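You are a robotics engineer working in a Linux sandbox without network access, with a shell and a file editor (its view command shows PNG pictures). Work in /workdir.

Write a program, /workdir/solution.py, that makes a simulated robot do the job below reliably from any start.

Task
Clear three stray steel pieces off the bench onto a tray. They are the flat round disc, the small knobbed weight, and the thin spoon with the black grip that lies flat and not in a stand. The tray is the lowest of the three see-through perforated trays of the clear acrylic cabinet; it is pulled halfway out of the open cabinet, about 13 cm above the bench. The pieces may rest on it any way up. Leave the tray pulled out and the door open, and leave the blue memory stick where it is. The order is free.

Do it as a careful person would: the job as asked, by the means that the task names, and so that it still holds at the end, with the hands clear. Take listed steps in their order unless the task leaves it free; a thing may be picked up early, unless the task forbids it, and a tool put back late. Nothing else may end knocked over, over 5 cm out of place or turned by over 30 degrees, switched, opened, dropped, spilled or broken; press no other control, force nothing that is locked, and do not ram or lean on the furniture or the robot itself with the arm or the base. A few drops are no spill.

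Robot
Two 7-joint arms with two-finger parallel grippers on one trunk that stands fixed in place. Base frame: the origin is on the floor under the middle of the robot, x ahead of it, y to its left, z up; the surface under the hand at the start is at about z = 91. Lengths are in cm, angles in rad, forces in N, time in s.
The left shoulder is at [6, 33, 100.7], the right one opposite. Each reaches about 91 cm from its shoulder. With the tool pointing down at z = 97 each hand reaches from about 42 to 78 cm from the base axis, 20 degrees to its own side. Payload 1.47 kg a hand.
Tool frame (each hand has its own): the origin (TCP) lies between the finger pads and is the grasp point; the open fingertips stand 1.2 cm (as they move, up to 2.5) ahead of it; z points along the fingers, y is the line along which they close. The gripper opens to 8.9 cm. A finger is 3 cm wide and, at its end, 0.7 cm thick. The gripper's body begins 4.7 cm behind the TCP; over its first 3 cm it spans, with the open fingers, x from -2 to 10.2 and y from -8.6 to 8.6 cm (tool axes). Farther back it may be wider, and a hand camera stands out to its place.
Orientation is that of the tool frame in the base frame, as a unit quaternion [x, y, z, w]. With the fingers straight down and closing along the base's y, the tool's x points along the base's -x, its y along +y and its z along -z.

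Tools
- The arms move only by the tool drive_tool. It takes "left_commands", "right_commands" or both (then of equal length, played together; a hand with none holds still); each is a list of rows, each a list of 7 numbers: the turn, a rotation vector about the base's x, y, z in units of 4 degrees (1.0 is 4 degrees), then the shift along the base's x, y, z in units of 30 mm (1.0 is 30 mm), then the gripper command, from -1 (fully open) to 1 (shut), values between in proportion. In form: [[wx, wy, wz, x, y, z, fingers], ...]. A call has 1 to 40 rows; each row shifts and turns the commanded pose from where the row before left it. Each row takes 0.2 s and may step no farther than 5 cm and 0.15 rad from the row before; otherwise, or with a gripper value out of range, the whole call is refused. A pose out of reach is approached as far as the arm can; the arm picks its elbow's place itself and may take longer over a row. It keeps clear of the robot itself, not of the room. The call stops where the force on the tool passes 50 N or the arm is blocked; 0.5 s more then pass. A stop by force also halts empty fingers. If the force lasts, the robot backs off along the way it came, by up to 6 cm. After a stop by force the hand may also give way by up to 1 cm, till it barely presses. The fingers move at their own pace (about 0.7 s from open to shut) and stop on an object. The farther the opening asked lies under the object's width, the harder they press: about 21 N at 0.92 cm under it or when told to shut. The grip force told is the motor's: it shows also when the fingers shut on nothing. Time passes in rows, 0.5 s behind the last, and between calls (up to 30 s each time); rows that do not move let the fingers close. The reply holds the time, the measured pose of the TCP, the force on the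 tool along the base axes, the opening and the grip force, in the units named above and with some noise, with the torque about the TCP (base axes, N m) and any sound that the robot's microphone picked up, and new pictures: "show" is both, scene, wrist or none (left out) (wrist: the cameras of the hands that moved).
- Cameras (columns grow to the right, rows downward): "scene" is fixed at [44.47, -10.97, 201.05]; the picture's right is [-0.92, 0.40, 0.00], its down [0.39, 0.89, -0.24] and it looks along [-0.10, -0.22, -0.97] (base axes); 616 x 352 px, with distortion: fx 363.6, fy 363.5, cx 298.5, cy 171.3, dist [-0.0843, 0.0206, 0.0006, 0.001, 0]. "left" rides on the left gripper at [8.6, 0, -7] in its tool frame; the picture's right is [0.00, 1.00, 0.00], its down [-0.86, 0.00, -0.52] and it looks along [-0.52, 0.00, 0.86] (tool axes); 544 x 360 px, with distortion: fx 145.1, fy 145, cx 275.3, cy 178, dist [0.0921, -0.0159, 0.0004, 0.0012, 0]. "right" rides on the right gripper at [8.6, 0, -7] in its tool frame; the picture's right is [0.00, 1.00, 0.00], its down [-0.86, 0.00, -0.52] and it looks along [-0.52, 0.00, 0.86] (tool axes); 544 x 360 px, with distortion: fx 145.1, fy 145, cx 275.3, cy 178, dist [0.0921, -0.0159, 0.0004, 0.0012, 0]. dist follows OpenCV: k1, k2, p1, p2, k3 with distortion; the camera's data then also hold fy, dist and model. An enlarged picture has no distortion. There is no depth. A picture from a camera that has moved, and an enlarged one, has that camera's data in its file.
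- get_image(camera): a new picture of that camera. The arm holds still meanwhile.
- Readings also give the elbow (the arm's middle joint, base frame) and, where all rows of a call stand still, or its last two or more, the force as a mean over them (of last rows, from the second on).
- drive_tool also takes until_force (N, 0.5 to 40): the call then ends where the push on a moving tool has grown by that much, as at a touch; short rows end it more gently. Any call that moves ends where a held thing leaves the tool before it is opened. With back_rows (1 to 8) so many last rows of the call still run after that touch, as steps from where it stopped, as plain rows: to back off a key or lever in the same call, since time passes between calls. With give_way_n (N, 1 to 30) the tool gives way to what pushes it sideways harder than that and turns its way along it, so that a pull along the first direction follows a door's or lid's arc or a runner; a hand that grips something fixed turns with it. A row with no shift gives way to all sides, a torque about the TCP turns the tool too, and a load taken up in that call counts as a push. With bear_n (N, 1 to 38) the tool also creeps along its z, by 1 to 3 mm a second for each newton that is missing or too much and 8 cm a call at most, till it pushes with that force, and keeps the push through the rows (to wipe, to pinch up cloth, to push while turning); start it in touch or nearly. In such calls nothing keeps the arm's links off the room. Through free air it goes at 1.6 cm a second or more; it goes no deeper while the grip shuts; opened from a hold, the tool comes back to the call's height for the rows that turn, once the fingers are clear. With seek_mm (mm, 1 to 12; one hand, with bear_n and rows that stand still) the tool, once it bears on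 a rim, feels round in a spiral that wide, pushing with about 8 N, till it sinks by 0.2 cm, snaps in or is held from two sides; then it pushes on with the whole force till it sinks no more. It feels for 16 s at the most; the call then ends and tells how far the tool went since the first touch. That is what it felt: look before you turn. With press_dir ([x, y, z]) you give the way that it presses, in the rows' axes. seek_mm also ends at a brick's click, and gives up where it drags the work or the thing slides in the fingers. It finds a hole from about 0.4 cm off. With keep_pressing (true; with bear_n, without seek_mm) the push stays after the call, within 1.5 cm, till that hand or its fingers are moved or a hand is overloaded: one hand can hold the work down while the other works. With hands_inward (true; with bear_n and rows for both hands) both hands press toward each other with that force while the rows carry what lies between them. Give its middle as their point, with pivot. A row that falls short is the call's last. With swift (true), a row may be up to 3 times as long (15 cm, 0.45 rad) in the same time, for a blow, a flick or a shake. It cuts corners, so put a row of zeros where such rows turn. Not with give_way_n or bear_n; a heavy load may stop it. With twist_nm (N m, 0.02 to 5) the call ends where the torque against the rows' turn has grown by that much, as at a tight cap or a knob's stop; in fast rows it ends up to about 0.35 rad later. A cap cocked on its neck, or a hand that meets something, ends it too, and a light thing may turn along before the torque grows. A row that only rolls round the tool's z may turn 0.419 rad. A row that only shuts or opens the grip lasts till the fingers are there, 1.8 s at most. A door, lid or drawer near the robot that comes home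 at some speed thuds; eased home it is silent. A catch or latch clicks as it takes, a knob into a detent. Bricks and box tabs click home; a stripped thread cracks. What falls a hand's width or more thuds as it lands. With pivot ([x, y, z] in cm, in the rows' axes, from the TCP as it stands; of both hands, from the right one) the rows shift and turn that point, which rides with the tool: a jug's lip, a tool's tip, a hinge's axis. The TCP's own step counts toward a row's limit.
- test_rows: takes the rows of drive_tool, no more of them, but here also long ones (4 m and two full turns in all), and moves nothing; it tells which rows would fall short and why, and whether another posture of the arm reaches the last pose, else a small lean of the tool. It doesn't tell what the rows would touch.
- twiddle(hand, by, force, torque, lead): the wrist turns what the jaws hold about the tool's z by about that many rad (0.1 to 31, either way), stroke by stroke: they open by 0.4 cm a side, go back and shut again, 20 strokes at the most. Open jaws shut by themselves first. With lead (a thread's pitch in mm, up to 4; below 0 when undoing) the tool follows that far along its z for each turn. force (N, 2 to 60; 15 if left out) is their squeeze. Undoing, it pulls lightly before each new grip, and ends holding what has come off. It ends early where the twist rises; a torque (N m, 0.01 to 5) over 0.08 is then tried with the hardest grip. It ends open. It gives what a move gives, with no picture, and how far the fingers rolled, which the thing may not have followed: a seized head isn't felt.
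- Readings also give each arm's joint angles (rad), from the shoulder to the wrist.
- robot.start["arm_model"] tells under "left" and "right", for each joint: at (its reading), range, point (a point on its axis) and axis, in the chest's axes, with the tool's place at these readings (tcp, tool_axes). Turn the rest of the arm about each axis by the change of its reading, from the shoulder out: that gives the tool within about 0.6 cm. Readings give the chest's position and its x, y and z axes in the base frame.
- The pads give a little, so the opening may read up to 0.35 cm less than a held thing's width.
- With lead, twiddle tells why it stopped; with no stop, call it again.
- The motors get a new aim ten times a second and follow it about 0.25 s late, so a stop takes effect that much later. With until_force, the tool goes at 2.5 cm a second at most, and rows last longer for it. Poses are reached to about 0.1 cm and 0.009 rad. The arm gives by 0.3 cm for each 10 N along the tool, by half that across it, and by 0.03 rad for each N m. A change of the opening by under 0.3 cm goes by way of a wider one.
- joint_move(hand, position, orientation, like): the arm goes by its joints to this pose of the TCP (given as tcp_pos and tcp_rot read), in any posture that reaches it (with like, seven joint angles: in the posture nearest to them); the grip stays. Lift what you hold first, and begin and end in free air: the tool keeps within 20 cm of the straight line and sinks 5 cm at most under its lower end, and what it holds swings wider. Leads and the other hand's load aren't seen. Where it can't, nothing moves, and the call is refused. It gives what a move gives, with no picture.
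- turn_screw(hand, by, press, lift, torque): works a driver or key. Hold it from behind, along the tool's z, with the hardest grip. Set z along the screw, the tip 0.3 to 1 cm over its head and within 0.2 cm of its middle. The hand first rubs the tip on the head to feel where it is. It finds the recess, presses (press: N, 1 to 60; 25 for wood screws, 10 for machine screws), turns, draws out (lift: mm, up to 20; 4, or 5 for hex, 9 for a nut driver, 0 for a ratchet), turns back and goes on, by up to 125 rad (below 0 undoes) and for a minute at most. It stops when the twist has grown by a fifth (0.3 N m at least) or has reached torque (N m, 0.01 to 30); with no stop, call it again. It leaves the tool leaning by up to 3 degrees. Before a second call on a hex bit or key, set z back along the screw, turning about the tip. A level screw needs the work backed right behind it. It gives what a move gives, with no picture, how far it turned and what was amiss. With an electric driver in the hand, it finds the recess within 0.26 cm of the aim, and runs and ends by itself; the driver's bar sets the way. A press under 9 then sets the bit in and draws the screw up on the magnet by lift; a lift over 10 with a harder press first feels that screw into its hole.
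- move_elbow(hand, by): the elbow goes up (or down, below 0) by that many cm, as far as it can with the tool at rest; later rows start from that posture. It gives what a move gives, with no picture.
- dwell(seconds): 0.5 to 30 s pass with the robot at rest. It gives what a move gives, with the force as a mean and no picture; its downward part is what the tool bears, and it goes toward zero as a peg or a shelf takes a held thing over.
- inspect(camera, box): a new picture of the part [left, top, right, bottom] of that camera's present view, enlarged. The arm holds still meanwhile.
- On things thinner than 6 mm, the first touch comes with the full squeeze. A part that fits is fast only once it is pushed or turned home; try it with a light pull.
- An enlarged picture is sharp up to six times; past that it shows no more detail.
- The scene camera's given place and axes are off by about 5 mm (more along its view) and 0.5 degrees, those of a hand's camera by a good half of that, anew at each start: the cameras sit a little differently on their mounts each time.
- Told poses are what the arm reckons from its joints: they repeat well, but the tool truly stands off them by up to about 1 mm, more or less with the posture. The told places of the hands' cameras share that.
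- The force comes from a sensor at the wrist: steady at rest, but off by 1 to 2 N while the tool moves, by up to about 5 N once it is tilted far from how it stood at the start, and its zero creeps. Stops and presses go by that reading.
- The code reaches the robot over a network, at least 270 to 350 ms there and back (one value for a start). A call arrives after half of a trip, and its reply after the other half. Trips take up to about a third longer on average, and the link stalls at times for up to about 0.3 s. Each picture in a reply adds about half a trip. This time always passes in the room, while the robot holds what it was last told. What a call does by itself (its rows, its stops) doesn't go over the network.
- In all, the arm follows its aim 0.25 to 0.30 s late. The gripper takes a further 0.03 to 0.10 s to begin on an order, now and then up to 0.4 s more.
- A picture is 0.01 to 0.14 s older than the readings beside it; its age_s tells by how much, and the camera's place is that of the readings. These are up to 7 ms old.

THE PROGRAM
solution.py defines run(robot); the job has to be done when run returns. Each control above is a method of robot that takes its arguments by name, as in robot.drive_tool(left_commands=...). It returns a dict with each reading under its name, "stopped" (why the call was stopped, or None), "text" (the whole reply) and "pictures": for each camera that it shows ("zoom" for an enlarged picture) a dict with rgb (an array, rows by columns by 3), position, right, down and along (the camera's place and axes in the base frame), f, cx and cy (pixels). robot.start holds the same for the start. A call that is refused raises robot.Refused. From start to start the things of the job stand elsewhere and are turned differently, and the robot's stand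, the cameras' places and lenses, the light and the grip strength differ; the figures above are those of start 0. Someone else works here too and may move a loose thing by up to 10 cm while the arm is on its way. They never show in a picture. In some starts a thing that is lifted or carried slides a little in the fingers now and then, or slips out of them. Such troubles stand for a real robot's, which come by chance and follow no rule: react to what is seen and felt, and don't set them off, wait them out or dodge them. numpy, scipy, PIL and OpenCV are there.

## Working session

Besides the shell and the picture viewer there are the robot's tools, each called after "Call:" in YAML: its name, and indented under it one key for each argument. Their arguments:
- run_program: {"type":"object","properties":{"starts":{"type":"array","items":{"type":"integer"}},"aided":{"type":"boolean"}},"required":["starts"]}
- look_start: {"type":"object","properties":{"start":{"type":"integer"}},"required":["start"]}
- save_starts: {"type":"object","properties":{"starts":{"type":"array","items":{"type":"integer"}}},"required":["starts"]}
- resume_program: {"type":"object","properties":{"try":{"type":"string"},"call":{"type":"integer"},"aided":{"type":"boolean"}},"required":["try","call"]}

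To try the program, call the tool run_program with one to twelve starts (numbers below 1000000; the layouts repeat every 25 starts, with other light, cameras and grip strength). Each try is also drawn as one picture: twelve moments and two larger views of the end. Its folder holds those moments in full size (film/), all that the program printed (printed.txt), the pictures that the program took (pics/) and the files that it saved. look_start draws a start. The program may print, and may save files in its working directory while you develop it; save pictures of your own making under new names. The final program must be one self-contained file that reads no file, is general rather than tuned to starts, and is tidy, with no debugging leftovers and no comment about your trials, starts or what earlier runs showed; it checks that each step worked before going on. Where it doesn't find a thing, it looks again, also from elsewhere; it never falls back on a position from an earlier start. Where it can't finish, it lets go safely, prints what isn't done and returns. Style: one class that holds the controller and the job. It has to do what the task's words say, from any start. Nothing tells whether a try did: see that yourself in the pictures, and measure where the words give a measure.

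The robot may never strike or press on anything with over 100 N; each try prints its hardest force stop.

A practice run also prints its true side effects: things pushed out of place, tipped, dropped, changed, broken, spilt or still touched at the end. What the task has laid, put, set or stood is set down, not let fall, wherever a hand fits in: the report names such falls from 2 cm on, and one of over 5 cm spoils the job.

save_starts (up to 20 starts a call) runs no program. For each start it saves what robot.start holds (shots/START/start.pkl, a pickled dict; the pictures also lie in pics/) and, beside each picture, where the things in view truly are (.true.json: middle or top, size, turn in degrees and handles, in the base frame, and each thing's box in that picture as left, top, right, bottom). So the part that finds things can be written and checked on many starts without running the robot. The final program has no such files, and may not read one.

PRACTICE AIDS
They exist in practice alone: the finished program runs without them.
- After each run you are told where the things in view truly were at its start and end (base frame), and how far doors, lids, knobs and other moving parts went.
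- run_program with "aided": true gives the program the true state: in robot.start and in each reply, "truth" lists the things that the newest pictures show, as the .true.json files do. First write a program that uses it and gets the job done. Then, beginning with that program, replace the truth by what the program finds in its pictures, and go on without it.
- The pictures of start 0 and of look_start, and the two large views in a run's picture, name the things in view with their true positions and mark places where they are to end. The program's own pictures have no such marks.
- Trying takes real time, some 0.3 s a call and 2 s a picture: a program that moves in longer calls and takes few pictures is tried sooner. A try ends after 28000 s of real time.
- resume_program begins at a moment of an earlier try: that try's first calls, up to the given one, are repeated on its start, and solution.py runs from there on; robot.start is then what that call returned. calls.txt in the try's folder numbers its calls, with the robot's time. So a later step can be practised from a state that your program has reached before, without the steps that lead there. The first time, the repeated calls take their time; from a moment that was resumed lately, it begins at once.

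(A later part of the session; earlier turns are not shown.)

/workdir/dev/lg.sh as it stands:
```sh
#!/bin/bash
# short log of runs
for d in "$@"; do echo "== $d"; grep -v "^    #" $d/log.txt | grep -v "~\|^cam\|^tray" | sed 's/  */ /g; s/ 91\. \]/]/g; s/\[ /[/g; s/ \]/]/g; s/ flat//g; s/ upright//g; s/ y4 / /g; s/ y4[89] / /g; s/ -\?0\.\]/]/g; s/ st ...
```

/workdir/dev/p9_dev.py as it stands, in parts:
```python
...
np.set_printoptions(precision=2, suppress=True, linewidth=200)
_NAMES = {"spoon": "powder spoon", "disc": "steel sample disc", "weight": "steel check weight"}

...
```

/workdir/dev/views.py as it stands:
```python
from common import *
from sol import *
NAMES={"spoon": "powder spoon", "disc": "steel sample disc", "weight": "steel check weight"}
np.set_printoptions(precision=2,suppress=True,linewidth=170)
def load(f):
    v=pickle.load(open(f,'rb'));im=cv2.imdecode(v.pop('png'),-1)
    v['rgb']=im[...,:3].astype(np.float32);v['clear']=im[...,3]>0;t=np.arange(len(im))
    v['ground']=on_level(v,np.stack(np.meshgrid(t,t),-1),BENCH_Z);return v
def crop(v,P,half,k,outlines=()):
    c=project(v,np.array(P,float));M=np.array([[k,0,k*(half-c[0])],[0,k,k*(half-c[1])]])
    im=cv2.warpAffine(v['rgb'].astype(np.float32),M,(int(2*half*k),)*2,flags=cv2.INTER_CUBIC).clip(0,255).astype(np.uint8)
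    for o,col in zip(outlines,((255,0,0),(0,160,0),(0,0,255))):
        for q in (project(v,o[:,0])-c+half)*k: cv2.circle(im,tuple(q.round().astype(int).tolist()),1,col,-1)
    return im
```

```bash
cd /workdir && dev/lg.sh runs/011_start*; cat runs/011_start21/printed.txt
```

```text
== runs/011_start0
v1 v2 v3 refined 0.69 [-0.17 -0.17] shelf [16.98 0.23 104.2] -49.0
identify 8s spoon [-12. -1.6] y93 s0.87 err[-0.1 -0.3] | disc [-20.6 34.3] s0.96 err[0.1 -0.2] | weight lying [1. 29.2] y-87 s0.51 err[15.9 12.5 -0.9]
v4 close disc [-20.6 34.6] s0.94 err[0.3 -0.]
pick disc right cost 2.0 h94>135 t-15
TROUBLE stopped in row 14 (right hand): the held thing left the tool; the commanded pose is now the measured one
v5 v6 refined 0.69 [-0.21 -0.17] shelf [17.01 0.24 104.2] -48.9
identify 9s spoon [-12. -1.6] y93 s0.87 err[-0.1 -0.3] | disc [4.1 24.5] s0.79 err[0.1 -0.2] | weight [0.3 8.3] s0.51 err[-0. -0.3]
v7 close disc [4. 24.7] s0.95 err[0.3 0.1]
pick disc right cost 2.7 h109>135 t-15
v8 close disc [7.7 5.5 104.2] s0.80 err[0.2 -0.1]
v9 close spoon [-12.2 -1.5] y93 s0.88 err[-0.1 -0.1]
pick spoon right cost 3.3 h-86>-15 t55
v10 close spoon [13.9 10.5 104.2] y164 s0.86 err[0. -0.2]
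v11 close weight [-0.1 8.5] s0.61 err[-0.1 0.1]
pick weight right cost 2.4 h-176>150 t-45
v12 TROUBLE the weight isn't where it should be
v13 v14 refined 0.67 [-0.27 -0.11] shelf [16.95 0.25 104.2] -49.0
identify 3s spoon [13.9 10.6 104.2] y165 s0.79 err[0.1 -0.2] | disc [7.8 5.4 104.2] s0.79 err[0.1 -0.2] | weight [7.7 -4.6 104.2] s0.56 err[0. -0.3]
end real 474 cpu 71 sim 284
== runs/011_start1
v1 v2 v3 refined 0.64 [0.15 -0.78] shelf [17.12 0.05 104.2] -4.0
identify 8s spoon [-12. -1.6] y93 s0.80 err[0. 0.] | disc [-21.5 17.5] y3 s0.96 err[-0. 0.1] | weight lying [18.3 21.1] y-11 s0.55 err[22. 16.5 -0.9]
v4 close disc [-21.6 17.3] y3 s0.85 err[-0.1 -0.1]
pick disc left cost 1.1 h19>0 t45
v5 close disc [7.6 2.9 104.2] y3 s0.67 err[0.1 -0.1]
v6 close spoon [-12.1 -1.7] y93 s0.83 err[-0.1 -0.1]
pick spoon left cost 1.6 h-86>0 t55
v7 close spoon [14.1 10.6 104.2] y-179 s0.79 err[0.2 0.]
TROUBLE no way to take the weight
v8 v9 refined 0.65 [0.11 -0.85] shelf [17.15 0.12 104.2] -4.0
identify 6s spoon [13.8 10.6 104.2] y-178 s0.80 err[-0.1 -0.1] | disc [7.5 2.9 104.2] y3 s0.77 err[0. -0.2] | weight lying [18.4 21.1] y-11 s0.54 err[22. 16.4 -0.9]
TROUBLE no way to take the weight
v10 v11 refined 0.61 [0.15 -0.74] shelf [17.13 0.03 104.2] -4.1
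identify 6s spoon [13.9 10.6 104.2] y-178 s0.80 err[-0. -0.] | disc [7.6 2.9 104.2] s0.81 err[0.1 -0.1] | weight lying [18.3 21.2] y-11 s0.55 err[22.1 16.5 -0.9]
TROUBLE no way to take the weight
v12 v13 refined 0.59 [0.19 -0.85] shelf [17.08 0.16 104.2] -4.1
identify 5s spoon [13.8 10.6 104.2] y-178 s0.79 err[-0. -0.1] | disc [7.5 2.9 104.2] s0.81 err[0.1 -0.2] | weight lying [18.3 21.2] y-12 s0.55 err[22.1 16.4 -0.9]
end real 382 cpu 55 sim 207
== runs/011_start15
v1 v2 v3 refined 0.56 [0.09 -0.49] shelf [17.12 0.23 104.2] 40.8
identify 8s spoon [-12.1 -1.9] y94 s0.87 err[0.2 -0.3] | disc [11.5 33.2] y-40 s0.89 err[-0.2 -0.2] | weight [4. 20. 91.] y-40 s0.55 err[-0.1 -0.2]
v4 close disc [11.8 33.1] y-40 s0.92 err[0.1 -0.2]
pick disc left cost 1.2 h-41>-45 t45
v5 close disc [7.4 5.5 104.2] y-40 s0.93 err[0.1 -0.1]
v6 close weight [4.2 20.] y-40 s0.56 err[0.1 -0.1]
pick weight left cost 1.4 h-71>-60 t55
v7 close weight [5.1 -2.1 104.2] y-40 s0.65 err[0. -0.2]
v8 close spoon [-12.2 -1.7] y94 s0.91 err[0.1 -0.2]
pick spoon left cost 2.0 h-86>-15 t55
v9 close spoon [14. 10.4 104.2] y165 s0.86 err[0.3 -0.]
v10 v11 refined 0.50 [0.04 -0.49] shelf [17.16 0.18 104.2] 40.9
identify 6s spoon [14.9 6.8] y163 s0.71 err[3.3 -2.1 -13.2] | disc [7.2 5.3 104.2] y-40 s0.61 err[-0. -0.3] | weight [5.1 -2. 104.2] y-40 s0.69 err[-0.1 -0.1]
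TROUBLE no way to take the spoon
v12 v13 refined 0.51 [0.09 -0.53] shelf [17.15 0.24 104.2] 40.9
identify 6s spoon [14.9 6.8] y163 s0.71 err[3.3 -2.1 -13.2] | disc [7.2 5.4 104.2] y-40 s0.66 err[0. -0.3] | weight [5.1 -2. 104.2] y-40 s0.71 err[-0. -0.2]
TROUBLE no way to take the spoon
v14 v15 refined 0.50 [0.09 -0.44] shelf [17.09 0.19 104.2] 40.8
identify 5s spoon [14.9 6.8] y163 s0.71 err[3.3 -2. -13.2] | disc [7.3 5.4 104.2] y-40 s0.66 err[0.1 -0.2] | weight [5.1 -2. 104.2] y-40 s0.71 err[-0.1 -0.1]
end real 427 cpu 53 sim 242
== runs/011_start17
v1 v2 v3 refined 0.52 [-1.07 -1.25] shelf [17.07 -0.03 104.2] -48.7
identify 7s spoon [-12. -1.6] y94 s0.89 err[0. -0.1] | disc [-20.2 53.4] s0.86 err[-0.3 0.2] | weight [-22.9 40.4] s0.52 err[-0.2 0.]
v4 close disc [-20.2 53.3] s0.75 err[-0.3 0.2]
pick disc right cost 4.2 h-146>150 t-30
TROUBLE the fingers missed the disc
v5 v6 refined 0.51 [-1.34 -1.16] shelf [17.32 0.07 104.2] -48.6
identify 8s spoon [-12. -1.6] y94 s0.88 err[-0.2 -0.] | disc [-11.5 55.6] s0.87 err[-0.4 0.3] | weight [-22.8 40.4] s0.52 err[-0.5 0.1]
v7 close disc [-11.1 55.5] s0.77 err[-0.2 0.]
pick disc right cost 4.5 h-131>150 t-30
v8 close disc [7.7 5.6 104.2] s0.68 err[0.1 0.]
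v9 close spoon [-11.9 -1.5] y93 s0.84 err[-0.1 -0.1]
pick spoon right cost 5.2 h-87>-15 t55
v10 close spoon [14. 10.6 104.2] y165 s0.80 err[0.1 -0.1]
TROUBLE no way to take the weight
v11 v12 refined 0.49 [-1.25 -1.34] shelf [17.12 0.14 104.2] -48.7
identify 9s spoon [-24.4 -5.3] y139 s0.45 err[-34.9 18.6 -13.2] | disc [7.5 5.4 104.2] s0.71 err[-0.1 -0.1] | weight [-22.9 40.4] s0.53 err[-0.4 -0.1]
v13 identify 11s spoon on edge [-25.4 16.3] y93 s0.51 err[-15.7 32.1 -13.] | disc [7.5 5.4 104.2] s0.71 err[-0.1 -0.1] | weight [-22.9 40.4] s0.53 err[-0.4 -0.1]
v14 TROUBLE the spoon isn't where it should be
v15 v16 refined 0.50 [-1.1 -1.26] shelf [17.08 0.1 104.2] -49.0
identify 7s spoon on edge [-23.3 -7.8] y93 s0.40 err[-32.2 14.9 -13.] | disc [7.6 5.5 104.2] s0.66 err[0.2 -0.1] | weight [-23.2 40.2] s0.51 err[-0.3 0.]
v17 identify 10s spoon on edge [-23.3 -7.8] y93 s0.40 err[-32.2 14.9 -13.] | disc [7.6 5.5 104.2] s0.66 err[0.2 -0.1] | weight [-23.2 40.2] s0.51 err[-0.3 0.]
v18 identify 14s spoon on edge [-26.8 -5.7] y139 s0.48 err[-36.4 20.4 -13.] | disc [7.6 5.5 104.2] s0.66 err[0.2 -0.1] | weight [-23.1 40.3] s0.67 err[-0.2 0.1]
end real 674 cpu 160 sim 408
== runs/011_start21
v1 v2 v3 refined 0.58 [0.75 0.4] shelf [16.92 0.14 104.2] -49.0
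identify 8s spoon [-12.1 -1.7] y93 s0.77 err[0.1 -0.3] | disc [7.6 39.8] s0.94 err[0.3 -0.4] | weight lying [0.8 29.3] y-86 s0.52 err[10.4 12.5 -0.9]
v4 close disc [7. 39.8] s0.80 err[-0.1 0.1]
pick disc right cost 4.6 h-176>150 t-30
TROUBLE stopped in row 14 (right hand): the held thing left the tool; the commanded pose is now the measured one
v5 v6 refined 0.62 [0.68 0.41] shelf [16.94 0.16 104.2] -48.9
identify 10s spoon [-12.1 -1.4] y93 s0.77 err[0.1 -0.2] | disc [12.6 44.7] s0.94 err[0.2 -0.4] | weight lying [1. 29.2] y-87 s0.51 err[10.4 12.5 -0.9]
v7 close disc [12.4 44.7] s0.73 err[0.1 -0.3]
pick disc right cost 4.7 h4>0 t55
v8 close disc [7.3 3. 104.2] s0.67 err[0.2 -0.3]
v9 close spoon [-12.2 -1.7] y94 s0.87 err[-0.2 -0.2]
pick spoon right cost 5.0 h-86>-15 t55
v10 close spoon [14. 10.5 104.2] y164 s0.79 err[0.1 -0.3]
TROUBLE no way to take the weight
v11 v12 refined 0.63 [0.68 0.41] shelf [16.94 0.18 104.2] -48.9
identify 5s spoon [14. 10.7 104.2] y165 s0.80 err[0.2 -0.2] | disc [7.3 3. 104.2] s0.83 err[0.1 -0.3] | weight lying [12.3 7.6] y87 s0.69 err[2.4 -9.6 -0.9]
TROUBLE no way to take the weight
v13 v14 refined 0.62 [0.71 0.41] shelf [16.92 0.17 104.2] -49.0
identify 5s spoon [14. 10.7 104.2] y165 s0.79 err[0.3 -0.2] | disc [7.3 3. 104.2] s0.87 err[0.2 -0.3] | weight lying [12.3 7.6] y87 s0.69 err[2.5 -9.6 -0.9]
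end real 411 cpu 69 sim 251
== runs/011_start9
v1 v2 v3 refined 0.61 [-0.15 -0.26] shelf [17.13 -0.03 104.2] -3.5
identify 8s spoon [-12.1 -1.5] y93 s0.78 err[-0.1 -0.1] | disc [1.6 21.3] y3 s0.86 err[-0. -0.1] | weight lying [1. 29.4] y-87 s0.49 err[16.2 -2.8 -0.9]
v4 close disc [1.6 21.3] y3 s0.84 err[-0. -0.]
pick disc left cost 1.1 h-86>-60 t45
v5 close disc [7.4 3.1 104.2] y3 s0.84 err[0.1 0.1]
v6 close spoon [-12. -1.4] y94 s0.80 err[-0. 0.]
pick spoon left cost 1.6 h-86>0 t55
v7 close spoon [14. 10.4 104.2] y-179 s0.79 err[0.2 -0.]
TROUBLE no way to take the weight
v8 v9 refined 0.61 [-0.11 -0.22] shelf [17.09 -0.03 104.2] -3.6
identify 4s spoon [13.8 10.6 104.2] y-179 s0.81 err[0.1 0.2] | disc [7.4 3. 104.2] y3 s0.92 err[0.1 0.1] | weight [-15.6 30.6] y3 s0.46 err[-0.1 0.1]
v10 close weight [-15.4 30.5] y3 s0.54 err[0. -0.]
pick weight left cost 0.7 h-101>-60 t30
v11 close weight [5.4 -4.6 104.2] y3 s0.50 err[0.1 -0.]
v12 v13 refined 0.60 [-0.15 -0.26] shelf [17.13 0.01 104.2] -3.6
identify 3s spoon [13.7 10.6 104.2] y-178 s0.80 err[-0. 0.1] | disc [7.4 3. 104.2] y3 s0.92 err[0.1 0.] | weight [5.4 -4.5 104.2] y3 s0.65 err[0. 0.]
end real 396 cpu 55 sim 242
Looking again: stopped in row 14 (right hand): the held thing left the tool; the commanded pose is now the measured one
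Looking again: no way to take the weight
Looking again: no way to take the weight
Not done: not seen on the tray: weight.
```

```bash
cd /workdir && grep -n -B12 -A8 "held thing" runs/011_start21/log.txt | head -40 | cut -c1-220; echo; grep -n -B12 -A8 "held thing" runs/011_start0/log.txt | head -34| cut -c1-220; grep "held thing" runs/011_start0/texts.txt | cut -c1-900
```

```text
87-      ~ glass vial [104.9, -38.0, 94.2] -> [103.0, -44.3, 94.2] 0 50.0
88-      ~ glass vial [103.0, -44.3, 94.2] -> [105.1, -42.3, 94.2] 0 13.0
89-      ~ glass vial [105.1, -42.3, 94.2] -> [107.1, -40.3, 94.2] 0 -24.0
90-      ~ glass vial [107.1, -40.3, 94.2] -> [105.3, -46.6, 94.2] 0 161.0
91-    #44 t76.3 drive r 5  [ 75.96 -23.73 110.03   2.35  -0.53] F [2.0, 0.1, -1.0] w 4.88   
92-      ~ steel sample disc [76.1, -23.9, 99.8] -> [76.2, -23.9, 107.5] 0 175.0
93-      ~ glass vial [105.3, -46.6, 94.2] -> [100.8, -42.0, 94.2] 0 -61.0
94-      ~ glass vial [100.8, -42.0, 94.2] -> [102.8, -40.0, 94.2] 0 -98.0
95-      ~ glass vial [102.8, -40.0, 94.2] -> [104.9, -38.0, 94.2] 0 -135.0
96-      ~ glass vial [104.9, -38.0, 94.2] -> [103.0, -44.3, 94.2] 0 50.0
97-      ~ glass vial [103.0, -44.3, 94.2] -> [105.1, -42.3, 94.2] 0 13.0
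98-      ~ glass vial [105.1, -42.3, 94.2] -> [107.1, -40.3, 94.2] 0 -24.0
99:    #45 t80.0 drive r 19  [ 60.49 -42.01 110.18   1.94  -0.53] F [1.1, -1.1, 0.8] w 0.0  stopped in row 14 (right hand): the held thing left the tool; the commanded pose is now the measured one [('heard', 'thud')]
100-      ~ steel sample disc [76.2, -23.9, 107.5] -> [84.7, -28.3, 91.7] 176 88.0
101-      ~ glass vial [107.1, -40.3, 94.2] -> [100.8, -42.0, 94.2] 0 -61.0
102-    #46 t85.1 drive r 21 8 [ 58.94 -37.63 118.59   1.94  -0.52] F [1.4, 0.2, -0.2] w 0.0   
103-      ~ steel sample disc [84.7, -28.3, 91.7] -> [86.2, -27.6, 91.4] 180 82.0
104:TROUBLE stopped in row 14 (right hand): the held thing left the tool; the commanded pose is now the measured one
105-    #47 t87.0 drive r 1  [ 58.94 -37.63 118.59   1.94  -0.52] F [1.6, 0.0, -0.1] w 8.88   
106-    #48 t89.2 joint r 0  [ 51.09 -48.21 136.43   1.06  -0.36] F [3.3, 0.6, -0.5] w 8.88 dq0.01  
107-    #49 t91.3 joint r 0  [ 35.92 -51.67 152.66  -0.78   1.19] F [5.3, 1.3, 0.1] w 8.88 dq0.00  
108-    #50 t92.9 joint r 0  [ 41.97 -49.71 134.55  -0.66   0.91] F [3.5, 0.7, -0.3] w 8.88 dq0.01  
109-    #51 t94.7 joint r 0  [ 41.93 -44.86 116.16  -0.86   0.58] F [2.0, -0.3, -0.2] w 8.88 dq0.02  
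110-  view 5 right 2
111-    #57 t99.5 joint r 0  [ 36.86 -39.74 121.26  -1.14   0.28] F [0.8, 0.3, -0.1] w 8.88 dq0.00  
112-    #58 t101.0 joint r 0  [ 29.05 -33.   126.74  -1.3    0.  ] F [0.0, -0.3, -0.4] w 8.88 dq0.00  

19-  view 4 right 1
20-close disc flat [-20.6  34.6  91. ] y49 s0.94 err[ 0.3 -0.   0. ]
21-pick disc right cost 2.0 h94>135 t-15 [ 53.52 -13.21  93.7 ] [ 49.89 -53.41 106.9 ]
22-    #39 t64.8 drive r 20 5 [ 53.62 -13.16  94.4    0.78  -0.26] F [0.1, -0.1, -0.1] w 7.8   
23-    #40 t66.6 drive r 5 5 [ 53.51 -13.18  93.68   0.79  -0.26] F [0.1, 0.0, 0.3] w 7.8   
24-    #41 t69.1 drive r 3  [ 53.51 -13.17  93.7    0.79  -0.26] F [0.2, 0.1, 0.4] w 4.84   
25-    #42 t70.6 drive r 3 8 [ 53.46 -13.19  94.37   0.79  -0.26] F [0.1, -0.1, -1.2] w 4.84   
26-      ~ steel sample disc [53.3, -13.3, 91.4] -> [53.3, -13.3, 92.1] 0 144.0
27-    #43 t75.5 drive r 20 8 [ 55.18 -11.51 103.09   0.78  -0.26] F [0.2, -0.1, -0.9] w 4.84   
28-      ~ steel sample disc [53.3, -13.3, 92.1] -> [55.0, -11.7, 100.8] 1 143.0
29-    #44 t77.3 drive r 5  [ 55.2  -11.51 109.93   0.79  -0.26] F [0.1, 0.2, -0.7] w 4.84   
30-      ~ steel sample disc [55.0, -11.7, 100.8] -> [55.0, -11.7, 107.6] 0 144.0
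31:    #45 t80.9 drive r 23  [ 52.3  -34.66 109.95   1.18  -0.26] F [0.0, -0.9, 0.3] w 0.0  stopped in row 14 (right hand): the held thing left the tool; the commanded pose is now the measured one [('heard', 'thud')]
32-      ~ steel sample disc [55.0, -11.7, 107.6] -> [61.9, -38.3, 91.5] 177 -9.0
33:TROUBLE stopped in row 14 (right hand): the held thing left the tool; the commanded pose is now the measured one
34-    #46 t82.8 drive r 1  [ 52.33 -34.52 109.96   1.18  -0.26] F [0.0, -0.1, 0.0] w 8.88   
35-    #47 t84.8 joint r 0  [ 45.99 -43.06 114.48   0.14   0.12] F [0.4, 0.0, 0.1] w 8.88 dq0.01  
36-    #48 t86.9 joint r 0  [ 38.17 -48.46 116.24  -0.86   0.57] F [0.5, -0.3, 0.3] w 8.88 dq0.01  
37-  view 5 right 2
38-    #54 t91.4 joint r 0  [ 34.29 -49.06 119.65  -0.4    0.32] F [0.4, -0.3, 0.1] w 8.88 dq0.01  
39-    #55 t93.2 joint r 0  [ 30.13 -47.47 123.13   0.18   0.06] F [0.0, -0.3, 0.1] w 8.88 dq0.02  
40-    #56 t95.0 joint r 0  [ 25.95 -44.54 126.72   0.78   0.01] F [0.3, -0.3, 0.0] w 8.88 dq0.02  
41-  view 6 scene 3
stopped in row 14 (right hand): the held thing left the tool; the commanded pose is now the measured one
```

```bash
cd /workdir/dev && export OMP_NUM_THREADS=1 OPENBLAS_NUM_THREADS=1 && cat > /tmp/e3.py <<'E'
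import sys;sys.path.insert(0,'/workdir/dev')
from views import *
R=pickle.load(open('/tmp/ev0.pkl','rb'))+pickle.load(open('/tmp/ev1.pkl','rb'))
K=[r for r in R if r['kind']=='weight' and r['p']]
P=lambda x:np.percentile(x,[0,5,25,50,75,95,100]).round(2) if len(x) else None
for cam,f in (('scene',lambda n:n[0]=='T' or 's3' in n),('look',lambda n:n.rstrip('T')[-2:] in('l2','r2')),('close',lambda n:n.rstrip('T')[-2:] in('l1','r1'))):
  for n,L in(('true',[r for r in K if r['true']]),('false',[r for r in K if not(r['true'] or r['twin'] or r['other'])]),('other',[r for r in K if r['other'] and not r['true'] and not r['twin']]),('twin',[r for r in K if r['twin'] and not r['true']])):
    L=[r for r in L if f(r['name'])]
    print(cam,n,len(L),'up',P([r['p'].fits[0].score for r in L]),'ly',P([max(q.score for q in r['p'].fits[1:]) for r in L]),'cue',P([r['p'].cue for r in L]))
E
python3 /tmp/e3.py
```

```text
scene true 47 up [0.22 0.4  0.47 0.51 0.57 0.65 0.69] ly [0.23 0.25 0.29 0.34 0.37 0.46 0.47] cue [0.93 1.08 1.38 1.55 1.69 1.85 2.01]
scene false 62 up [0.08 0.12 0.15 0.18 0.24 0.35 0.37] ly [0.12 0.2  0.26 0.31 0.39 0.58 0.72] cue [0.51 0.63 1.13 1.31 1.71 2.13 2.55]
scene other 185 up [0.08 0.23 0.29 0.36 0.39 0.45 0.58] ly [0.23 0.3  0.49 0.57 0.67 0.71 0.75] cue [0.64 0.96 1.24 1.45 1.65 1.94 2.26]
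scene twin 13 up [0.13 0.13 0.41 0.46 0.49 0.49 0.49] ly [0.22 0.23 0.26 0.31 0.38 0.41 0.44] cue [0.96 0.96 1.02 1.19 1.78 1.84 1.91]
look true 21 up [0.2  0.21 0.42 0.46 0.65 0.69 0.71] ly [0.28 0.3  0.36 0.36 0.42 0.48 0.48] cue [1.28 1.29 1.57 1.61 1.69 2.4  2.5 ]
look false 116 up [0.01 0.08 0.13 0.17 0.2  0.27 0.3 ] ly [0.13 0.18 0.27 0.31 0.38 0.49 0.53] cue [0.5  0.57 0.81 1.02 1.42 1.67 2.06]
look other 85 up [0.08 0.1  0.22 0.26 0.38 0.43 0.47] ly [0.16 0.22 0.4  0.43 0.47 0.72 0.73] cue [0.57 0.64 0.99 1.4  1.87 2.16 2.54]
look twin 6 up [0.16 0.16 0.17 0.18 0.3  0.42 0.45] ly [0.32 0.32 0.33 0.39 0.45 0.46 0.46] cue [1.14 1.17 1.31 1.46 1.52 1.6  1.62]
close true 22 up [0.08 0.1  0.35 0.51 0.56 0.63 0.67] ly [0.24 0.25 0.32 0.38 0.4  0.46 0.59] cue [0.65 1.04 1.52 1.77 1.83 2.14 2.41]
close false 55 up [0.03 0.04 0.11 0.16 0.2  0.28 0.34] ly [0.11 0.14 0.24 0.31 0.38 0.44 0.57] cue [0.5  0.51 0.57 0.7  1.14 1.65 1.88]
close other 54 up [0.07 0.11 0.18 0.22 0.27 0.34 0.39] ly [0.18 0.21 0.37 0.63 0.67 0.69 0.75] cue [0.52 0.59 0.99 1.32 1.62 2.02 2.24]
close twin 10 up [0.16 0.19 0.24 0.28 0.34 0.38 0.39] ly [0.22 0.25 0.34 0.4  0.43 0.46 0.48] cue [0.63 0.78 1.06 1.12 1.34 1.67 1.77]
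```

```bash
cd /workdir && for s in 0 21; do echo == $s; grep -v "vial" runs/011_start$s/log.txt | awk '/^pick/{p=1} /view/{p=0} p' | cut -c1-130 | sed 's/  */ /g; s/drive //; s/steel sample //; s/steel check //; s/\[[^]]*\] -> //' ; done
```

```text
== 0
pick disc right cost 2.0 h94>135 t-15 [ 53.52 -13.21 93.7 ] [ 49.89 -53.41 106.9 ]
 #39 t64.8 r 20 5 [ 53.62 -13.16 94.4 0.78 -0.26] F [0.1, -0.1, -0.1] w 7.8 
 #40 t66.6 r 5 5 [ 53.51 -13.18 93.68 0.79 -0.26] F [0.1, 0.0, 0.3] w 7.8 
 #41 t69.1 r 3 [ 53.51 -13.17 93.7 0.79 -0.26] F [0.2, 0.1, 0.4] w 4.84 
 #42 t70.6 r 3 8 [ 53.46 -13.19 94.37 0.79 -0.26] F [0.1, -0.1, -1.2] w 4.84 
 ~ disc [53.3, -13.3, 92.1] 0 144.0
 #43 t75.5 r 20 8 [ 55.18 -11.51 103.09 0.78 -0.26] F [0.2, -0.1, -0.9] w 4.84 
 ~ disc [55.0, -11.7, 100.8] 1 143.0
 #44 t77.3 r 5 [ 55.2 -11.51 109.93 0.79 -0.26] F [0.1, 0.2, -0.7] w 4.84 
 ~ disc [55.0, -11.7, 107.6] 0 144.0
 #45 t80.9 r 23 [ 52.3 -34.66 109.95 1.18 -0.26] F [0.0, -0.9, 0.3] w 0.0 stopped in row 14 (right hand): the held 
 ~ disc [61.9, -38.3, 91.5] 177 -9.0
TROUBLE stopped in row 14 (right hand): the held thing left the tool; the commanded pose is now the measured one
 #46 t82.8 r 1 [ 52.33 -34.52 109.96 1.18 -0.26] F [0.0, -0.1, 0.0] w 8.88 
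 #47 t84.8 joint r 0 [ 45.99 -43.06 114.48 0.14 0.12] F [0.4, 0.0, 0.1] w 8.88 dq0.01 
 #48 t86.9 joint r 0 [ 38.17 -48.46 116.24 -0.86 0.57] F [0.5, -0.3, 0.3] w 8.88 dq0.01 
pick disc right cost 2.7 h109>135 t-15 [ 62.16 -38.21 93.7 ] [ 49.86 -53.4 106.9 ]
 #73 t131.8 r 20 5 [ 62.22 -38.21 94.51 1.04 -0.26] F [0.1, 0.0, 0.1] w 7.8 
 #74 t133.9 r 6 5 [ 62.23 -38.19 93.72 1.05 -0.26] F [-0.2, 0.0, 0.2] w 7.8 
 #75 t136.6 r 3 [ 62.23 -38.18 93.74 1.05 -0.26] F [0.0, 0.0, 0.6] w 4.96 
 #76 t138.0 r 3 8 [ 62.12 -38.29 94.35 1.04 -0.26] F [-0.1, -0.1, -1.1] w 4.96 
 ~ disc [62.0, -38.5, 92.0] 180 -6.0
 #77 t142.9 r 20 8 [ 63.26 -36.15 103.12 1.05 -0.26] F [-0.2, -0.1, -0.9] w 4.96 
 ~ disc [63.1, -36.3, 100.8] 180 -6.0
 #78 t144.8 r 5 [ 63.33 -36.24 109.87 1.05 -0.26] F [0.0, 0.1, -0.8] w 4.96 
 ~ disc [63.2, -36.4, 107.5] 180 -5.0
 #79 t148.1 r 12 [ 49.92 -53.39 109.87 1.5 -0.26] F [0.1, 0.0, -1.0] w 4.96 
 ~ disc [49.9, -53.6, 107.5] 180 20.0
 #80 t152.4 r 21 2.5 [ 49.94 -53.4 106.94 1.51 -0.26] F [0.0, 0.0, 0.6] w 4.96 stopped in row 17 (right hand): the f
 ~ disc [49.9, -53.6, 104.6] 180 21.0
 #81 t154.0 r 2 [ 49.94 -53.39 106.94 1.51 -0.26] F [-0.1, 0.2, 0.4] w 7.8 
 #82 t159.3 r 22 8 [ 50.07 -51.08 116.35 1.51 -0.26] F [0.2, -0.1, 0.0] w 7.8 
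pick spoon right cost 3.3 h-86>-15 t55 [ 32.44 -42.51 93.99] [ 57.44 -54.08 107.19]
 #94 t189.9 r 20 5 [ 32.48 -42.49 94.65 -2.36 0.96] F [-0.1, 0.2, 0.1] w 6.0 
 #95 t191.9 r 5 5 [ 32.48 -42.56 94.01 -2.36 0.96] F [-0.2, -0.2, 0.2] w 6.0 
 #96 t193.6 r 3 [ 32.48 -42.55 94.02 -2.36 0.96] F [-0.1, -0.2, 0.0] w 3.2 
 #97 t195.1 r 3 8 [ 32.44 -42.54 94.66 -2.36 0.96] F [-0.3, 0.0, -0.4] w 3.2 
 ~ powder spoon [35.3, -39.6, 93.0] 90 -23.0
 #98 t199.9 r 20 8 [ 37.74 -37.38 99.84 -2.36 0.96] F [-0.4, -0.2, -0.1] w 3.2 
 ~ powder spoon [40.6, -34.4, 96.0] 82 35.0
 #99 t202.2 r 7 [ 37.66 -37.31 110.24 -2.36 0.97] F [-0.3, -0.1, -0.3] w 3.2 
 ~ powder spoon [40.4, -34.5, 105.9] 77 44.0
 #100 t205.8 r 14 [ 57.39 -54.09 110.22 -1.12 0.96] F [0.0, -0.2, 0.2] w 3.2 
 ~ powder spoon [55.7, -50.5, 105.7] 80 116.0
 #101 t208.0 r 22 2.5 [ 57.45 -54.03 109.35 -1.12 0.96] F [0.2, -1.0, 1.1] w 3.2 stopped in row 7 (right hand): the f
 ~ powder spoon [55.6, -50.2, 105.2] 85 115.0
 #102 t209.5 r 17 3.5 [ 57.44 -54.03 109.32 -1.12 0.96] F [0.0, -0.8, 0.6] w 3.2 stopped in row 4 (right hand): the f
 #103 t211.4 r 2 [ 57.41 -54.1 109.3 -1.12 0.96] F [0.0, -0.4, 0.4] w 6.0 
 ~ powder spoon [55.7, -50.3, 105.6] 90 131.0
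 #104 t216.5 r 21 8 [ 54.22 -47.4 115.25 -1.12 0.96] F [-0.1, -0.8, 0.4] w 6.0 
pick weight right cost 2.4 h-176>150 t-45 [ 46.53 -45.15 94.17] [ 42.15 -59.09 107.37]
 #115 t238.8 r 20 5 [ 46.53 -45.17 94.91 2.36 -0.79] F [0.2, -0.3, 0.3] w 5.0 
 #116 t240.6 r 5 5 [ 46.57 -45.13 94.19 2.36 -0.79] F [0.2, -0.3, 0.4] w 5.0 
 #117 t243.3 r 3 [ 46.57 -45.11 94.19 2.36 -0.79] F [0.2, -0.2, 0.3] w 2.2 
 #118 t244.8 r 3 8 [ 46.56 -45.16 94.86 2.36 -0.79] F [-0.1, -0.7, -0.8] w 2.2 
 ~ weight [47.3, -45.9, 93.7] 0 -137.0
 #119 t249.8 r 20 8 [ 41.9 -40.58 101.33 2.36 -0.79] F [0.0, -0.7, -0.8] w 2.2 
 ~ weight [42.7, -41.3, 100.1] 0 -137.0
 #120 t251.8 r 6 [ 42.09 -40.63 110.41 2.36 -0.79] F [0.1, -0.5, -1.0] w 2.2 
 ~ weight [42.8, -41.4, 109.2] 0 -137.0
 #121 t255.1 r 11 [ 42.18 -59.2 110.35 1.76 -0.78] F [0.2, -0.4, -0.6] w 2.2 
 ~ weight [42.4, -60.2, 109.2] 0 -170.0
 #122 t259.4 r 21 2.5 [ 42.21 -58.96 107.4 1.77 -0.78] F [0.2, -0.4, 0.6] w 2.2 stopped in row 18 (right hand): the 
 ~ weight [42.4, -60.0, 106.2] 0 -170.0
 #123 t261.5 r 2 [ 42.21 -58.96 107.4 1.76 -0.79] F [0.3, -0.3, 0.1] w 4.92 
 #124 t266.7 r 22 8 [ 41.02 -52.65 114.38 1.77 -0.79] F [0.2, -0.4, 0.2] w 4.92 
== 21
pick disc right cost 4.6 h-176>150 t-30 [ 79.14 -26.96 93.83] [ 53.58 -49.75 107.03]
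 #39 t64.0 r 22 5 [ 79.14 -27.08 94.48 2.36 -0.52] F [1.8, -0.2, -0.2] w 7.8 
 #40 t65.9 r 5 5 [ 79.18 -26.89 93.91 2.35 -0.52] F [1.7, 0.1, -0.2] w 7.8 
 #41 t68.0 r 3 [ 79.16 -26.91 93.9 2.35 -0.52] F [1.8, 0.1, -0.2] w 4.88 
 #42 t69.5 r 3 8 [ 79.16 -26.92 94.5 2.35 -0.52] F [1.7, 0.0, -1.4] w 4.88 
 ~ disc [79.4, -27.1, 92.0] 0 175.0
 #43 t74.4 r 20 8 [ 75.87 -23.75 102.29 2.36 -0.52] F [1.5, 0.0, -1.2] w 4.88 
 ~ disc [76.1, -23.9, 99.8] 1 176.0
 #44 t76.3 r 5 [ 75.96 -23.73 110.03 2.35 -0.53] F [2.0, 0.1, -1.0] w 4.88 
 ~ disc [76.2, -23.9, 107.5] 0 175.0
 #45 t80.0 r 19 [ 60.49 -42.01 110.18 1.94 -0.53] F [1.1, -1.1, 0.8] w 0.0 stopped in row 14 (right hand): the held 
 ~ disc [84.7, -28.3, 91.7] 176 88.0
 #46 t85.1 r 21 8 [ 58.94 -37.63 118.59 1.94 -0.52] F [1.4, 0.2, -0.2] w 0.0 
 ~ disc [86.2, -27.6, 91.4] 180 82.0
TROUBLE stopped in row 14 (right hand): the held thing left the tool; the commanded pose is now the measured one
 #47 t87.0 r 1 [ 58.94 -37.63 118.59 1.94 -0.52] F [1.6, 0.0, -0.1] w 8.88 
 #48 t89.2 joint r 0 [ 51.09 -48.21 136.43 1.06 -0.36] F [3.3, 0.6, -0.5] w 8.88 dq0.01 
 #49 t91.3 joint r 0 [ 35.92 -51.67 152.66 -0.78 1.19] F [5.3, 1.3, 0.1] w 8.88 dq0.00 
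 #50 t92.9 joint r 0 [ 41.97 -49.71 134.55 -0.66 0.91] F [3.5, 0.7, -0.3] w 8.88 dq0.01 
 #51 t94.7 joint r 0 [ 41.93 -44.86 116.16 -0.86 0.58] F [2.0, -0.3, -0.2] w 8.88 dq0.02 
pick disc right cost 4.7 h4>0 t55 [ 85.74 -27.3 93.64] [ 51.11 -50.92 106.84]
 #74 t137.1 r 20 5 [ 85.75 -27.37 94.3 -0.78 0.97] F [3.5, 0.5, -0.4] w 7.8 
 #75 t139.0 r 5 5 [ 85.8 -27.25 93.67 -0.78 0.96] F [3.5, 0.6, -0.4] w 7.8 
 #76 t140.9 r 3 [ 85.8 -27.24 93.71 -0.78 0.96] F [3.6, 0.6, -0.3] w 4.97 
 #77 t142.4 r 3 8 [ 85.69 -27.25 94.27 -0.78 0.96] F [3.5, 0.5, -1.5] w 4.97 
 ~ disc [86.1, -27.6, 92.0] 179 82.0
 #78 t147.1 r 19 8 [ 80.45 -22.05 99.55 -0.78 0.96] F [3.5, 0.6, -1.5] w 4.97 
 ~ disc [80.8, -22.4, 97.2] 180 82.0
 #79 t149.4 r 7 [ 80.53 -22.16 109.8 -0.79 0.96] F [3.4, 0.3, -1.4] w 4.97 
 ~ disc [80.9, -22.5, 107.5] 180 82.0
 #80 t154.7 r 22 [ 51.13 -50.9 109.78 -0.85 0.96] F [3.4, 0.5, -1.4] w 4.97 
 ~ disc [51.4, -51.2, 107.4] 179 82.0
 #81 t158.7 r 21 2.5 [ 51.18 -50.9 107. -0.85 0.96] F [3.8, 0.3, 0.0] w 4.97 stopped in row 16 (right hand): the f
 ~ disc [51.5, -51.2, 104.6] 179 82.0
 #82 t160.8 r 2 [ 51.17 -50.9 107. -0.85 0.96] F [3.4, 0.6, -0.2] w 7.84 
 #83 t166.1 r 22 8 [ 46.23 -45.39 112.82 -0.85 0.96] F [3.3, 0.4, -0.2] w 7.84 
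pick spoon right cost 5.0 h-86>-15 t55 [ 35.95 -39.09 93.99] [ 61.13 -50.58 107.19]
 #93 t188.7 r 20 5 [ 35.88 -39.07 94.68 -2.35 0.96] F [1.3, 1.3, 1.4] w 6.05 
 #94 t190.6 r 5 5 [ 35.93 -39.18 94. -2.35 0.96] F [1.3, 1.3, 1.2] w 6.05 
 #95 t192.7 r 3 [ 35.94 -39.16 94. -2.35 0.97] F [1.4, 1.1, 1.6] w 3.2 
 #96 t194.2 r 3 8 [ 35.93 -39.1 94.67 -2.35 0.95] F [1.3, 1.4, 1.1] w 3.2 
 ~ powder spoon [38.9, -36.0, 93.1] 91 -148.0
 #97 t199.1 r 20 8 [ 41.09 -33.76 99.85 -2.35 0.96] F [1.3, 1.0, 1.1] w 3.2 
 ~ powder spoon [44.1, -30.7, 98.3] 91 -148.0
 #98 t201.4 r 7 [ 41.08 -33.92 110.11 -2.35 0.96] F [1.2, 1.2, 1.2] w 3.2 
 ~ powder spoon [44.1, -30.8, 108.6] 91 -144.0
 #99 t205.3 r 15 [ 61.1 -50.56 110.2 -1.11 0.97] F [3.4, 0.6, 0.0] w 3.2 
 ~ powder spoon [59.2, -46.8, 107.9] 84 112.0
 #100 t209.6 r 22 2.5 [ 61.11 -50.58 107.51 -1.11 0.96] F [3.6, 0.4, 1.2] w 3.2 stopped in row 17 (right hand): the f
 ~ powder spoon [59.3, -46.7, 105.3] 85 122.0
 #101 t211.3 r 2 [ 61.1 -50.58 107.49 -1.11 0.95] F [3.3, 0.5, 0.3] w 6.0 
 ~ powder spoon [59.3, -46.8, 105.6] 90 131.0
 #102 t216.4 r 21 8 [ 57.89 -43.81 113.39 -1.11 0.95] F [3.3, 0.6, 0.3] w 6.0 
```

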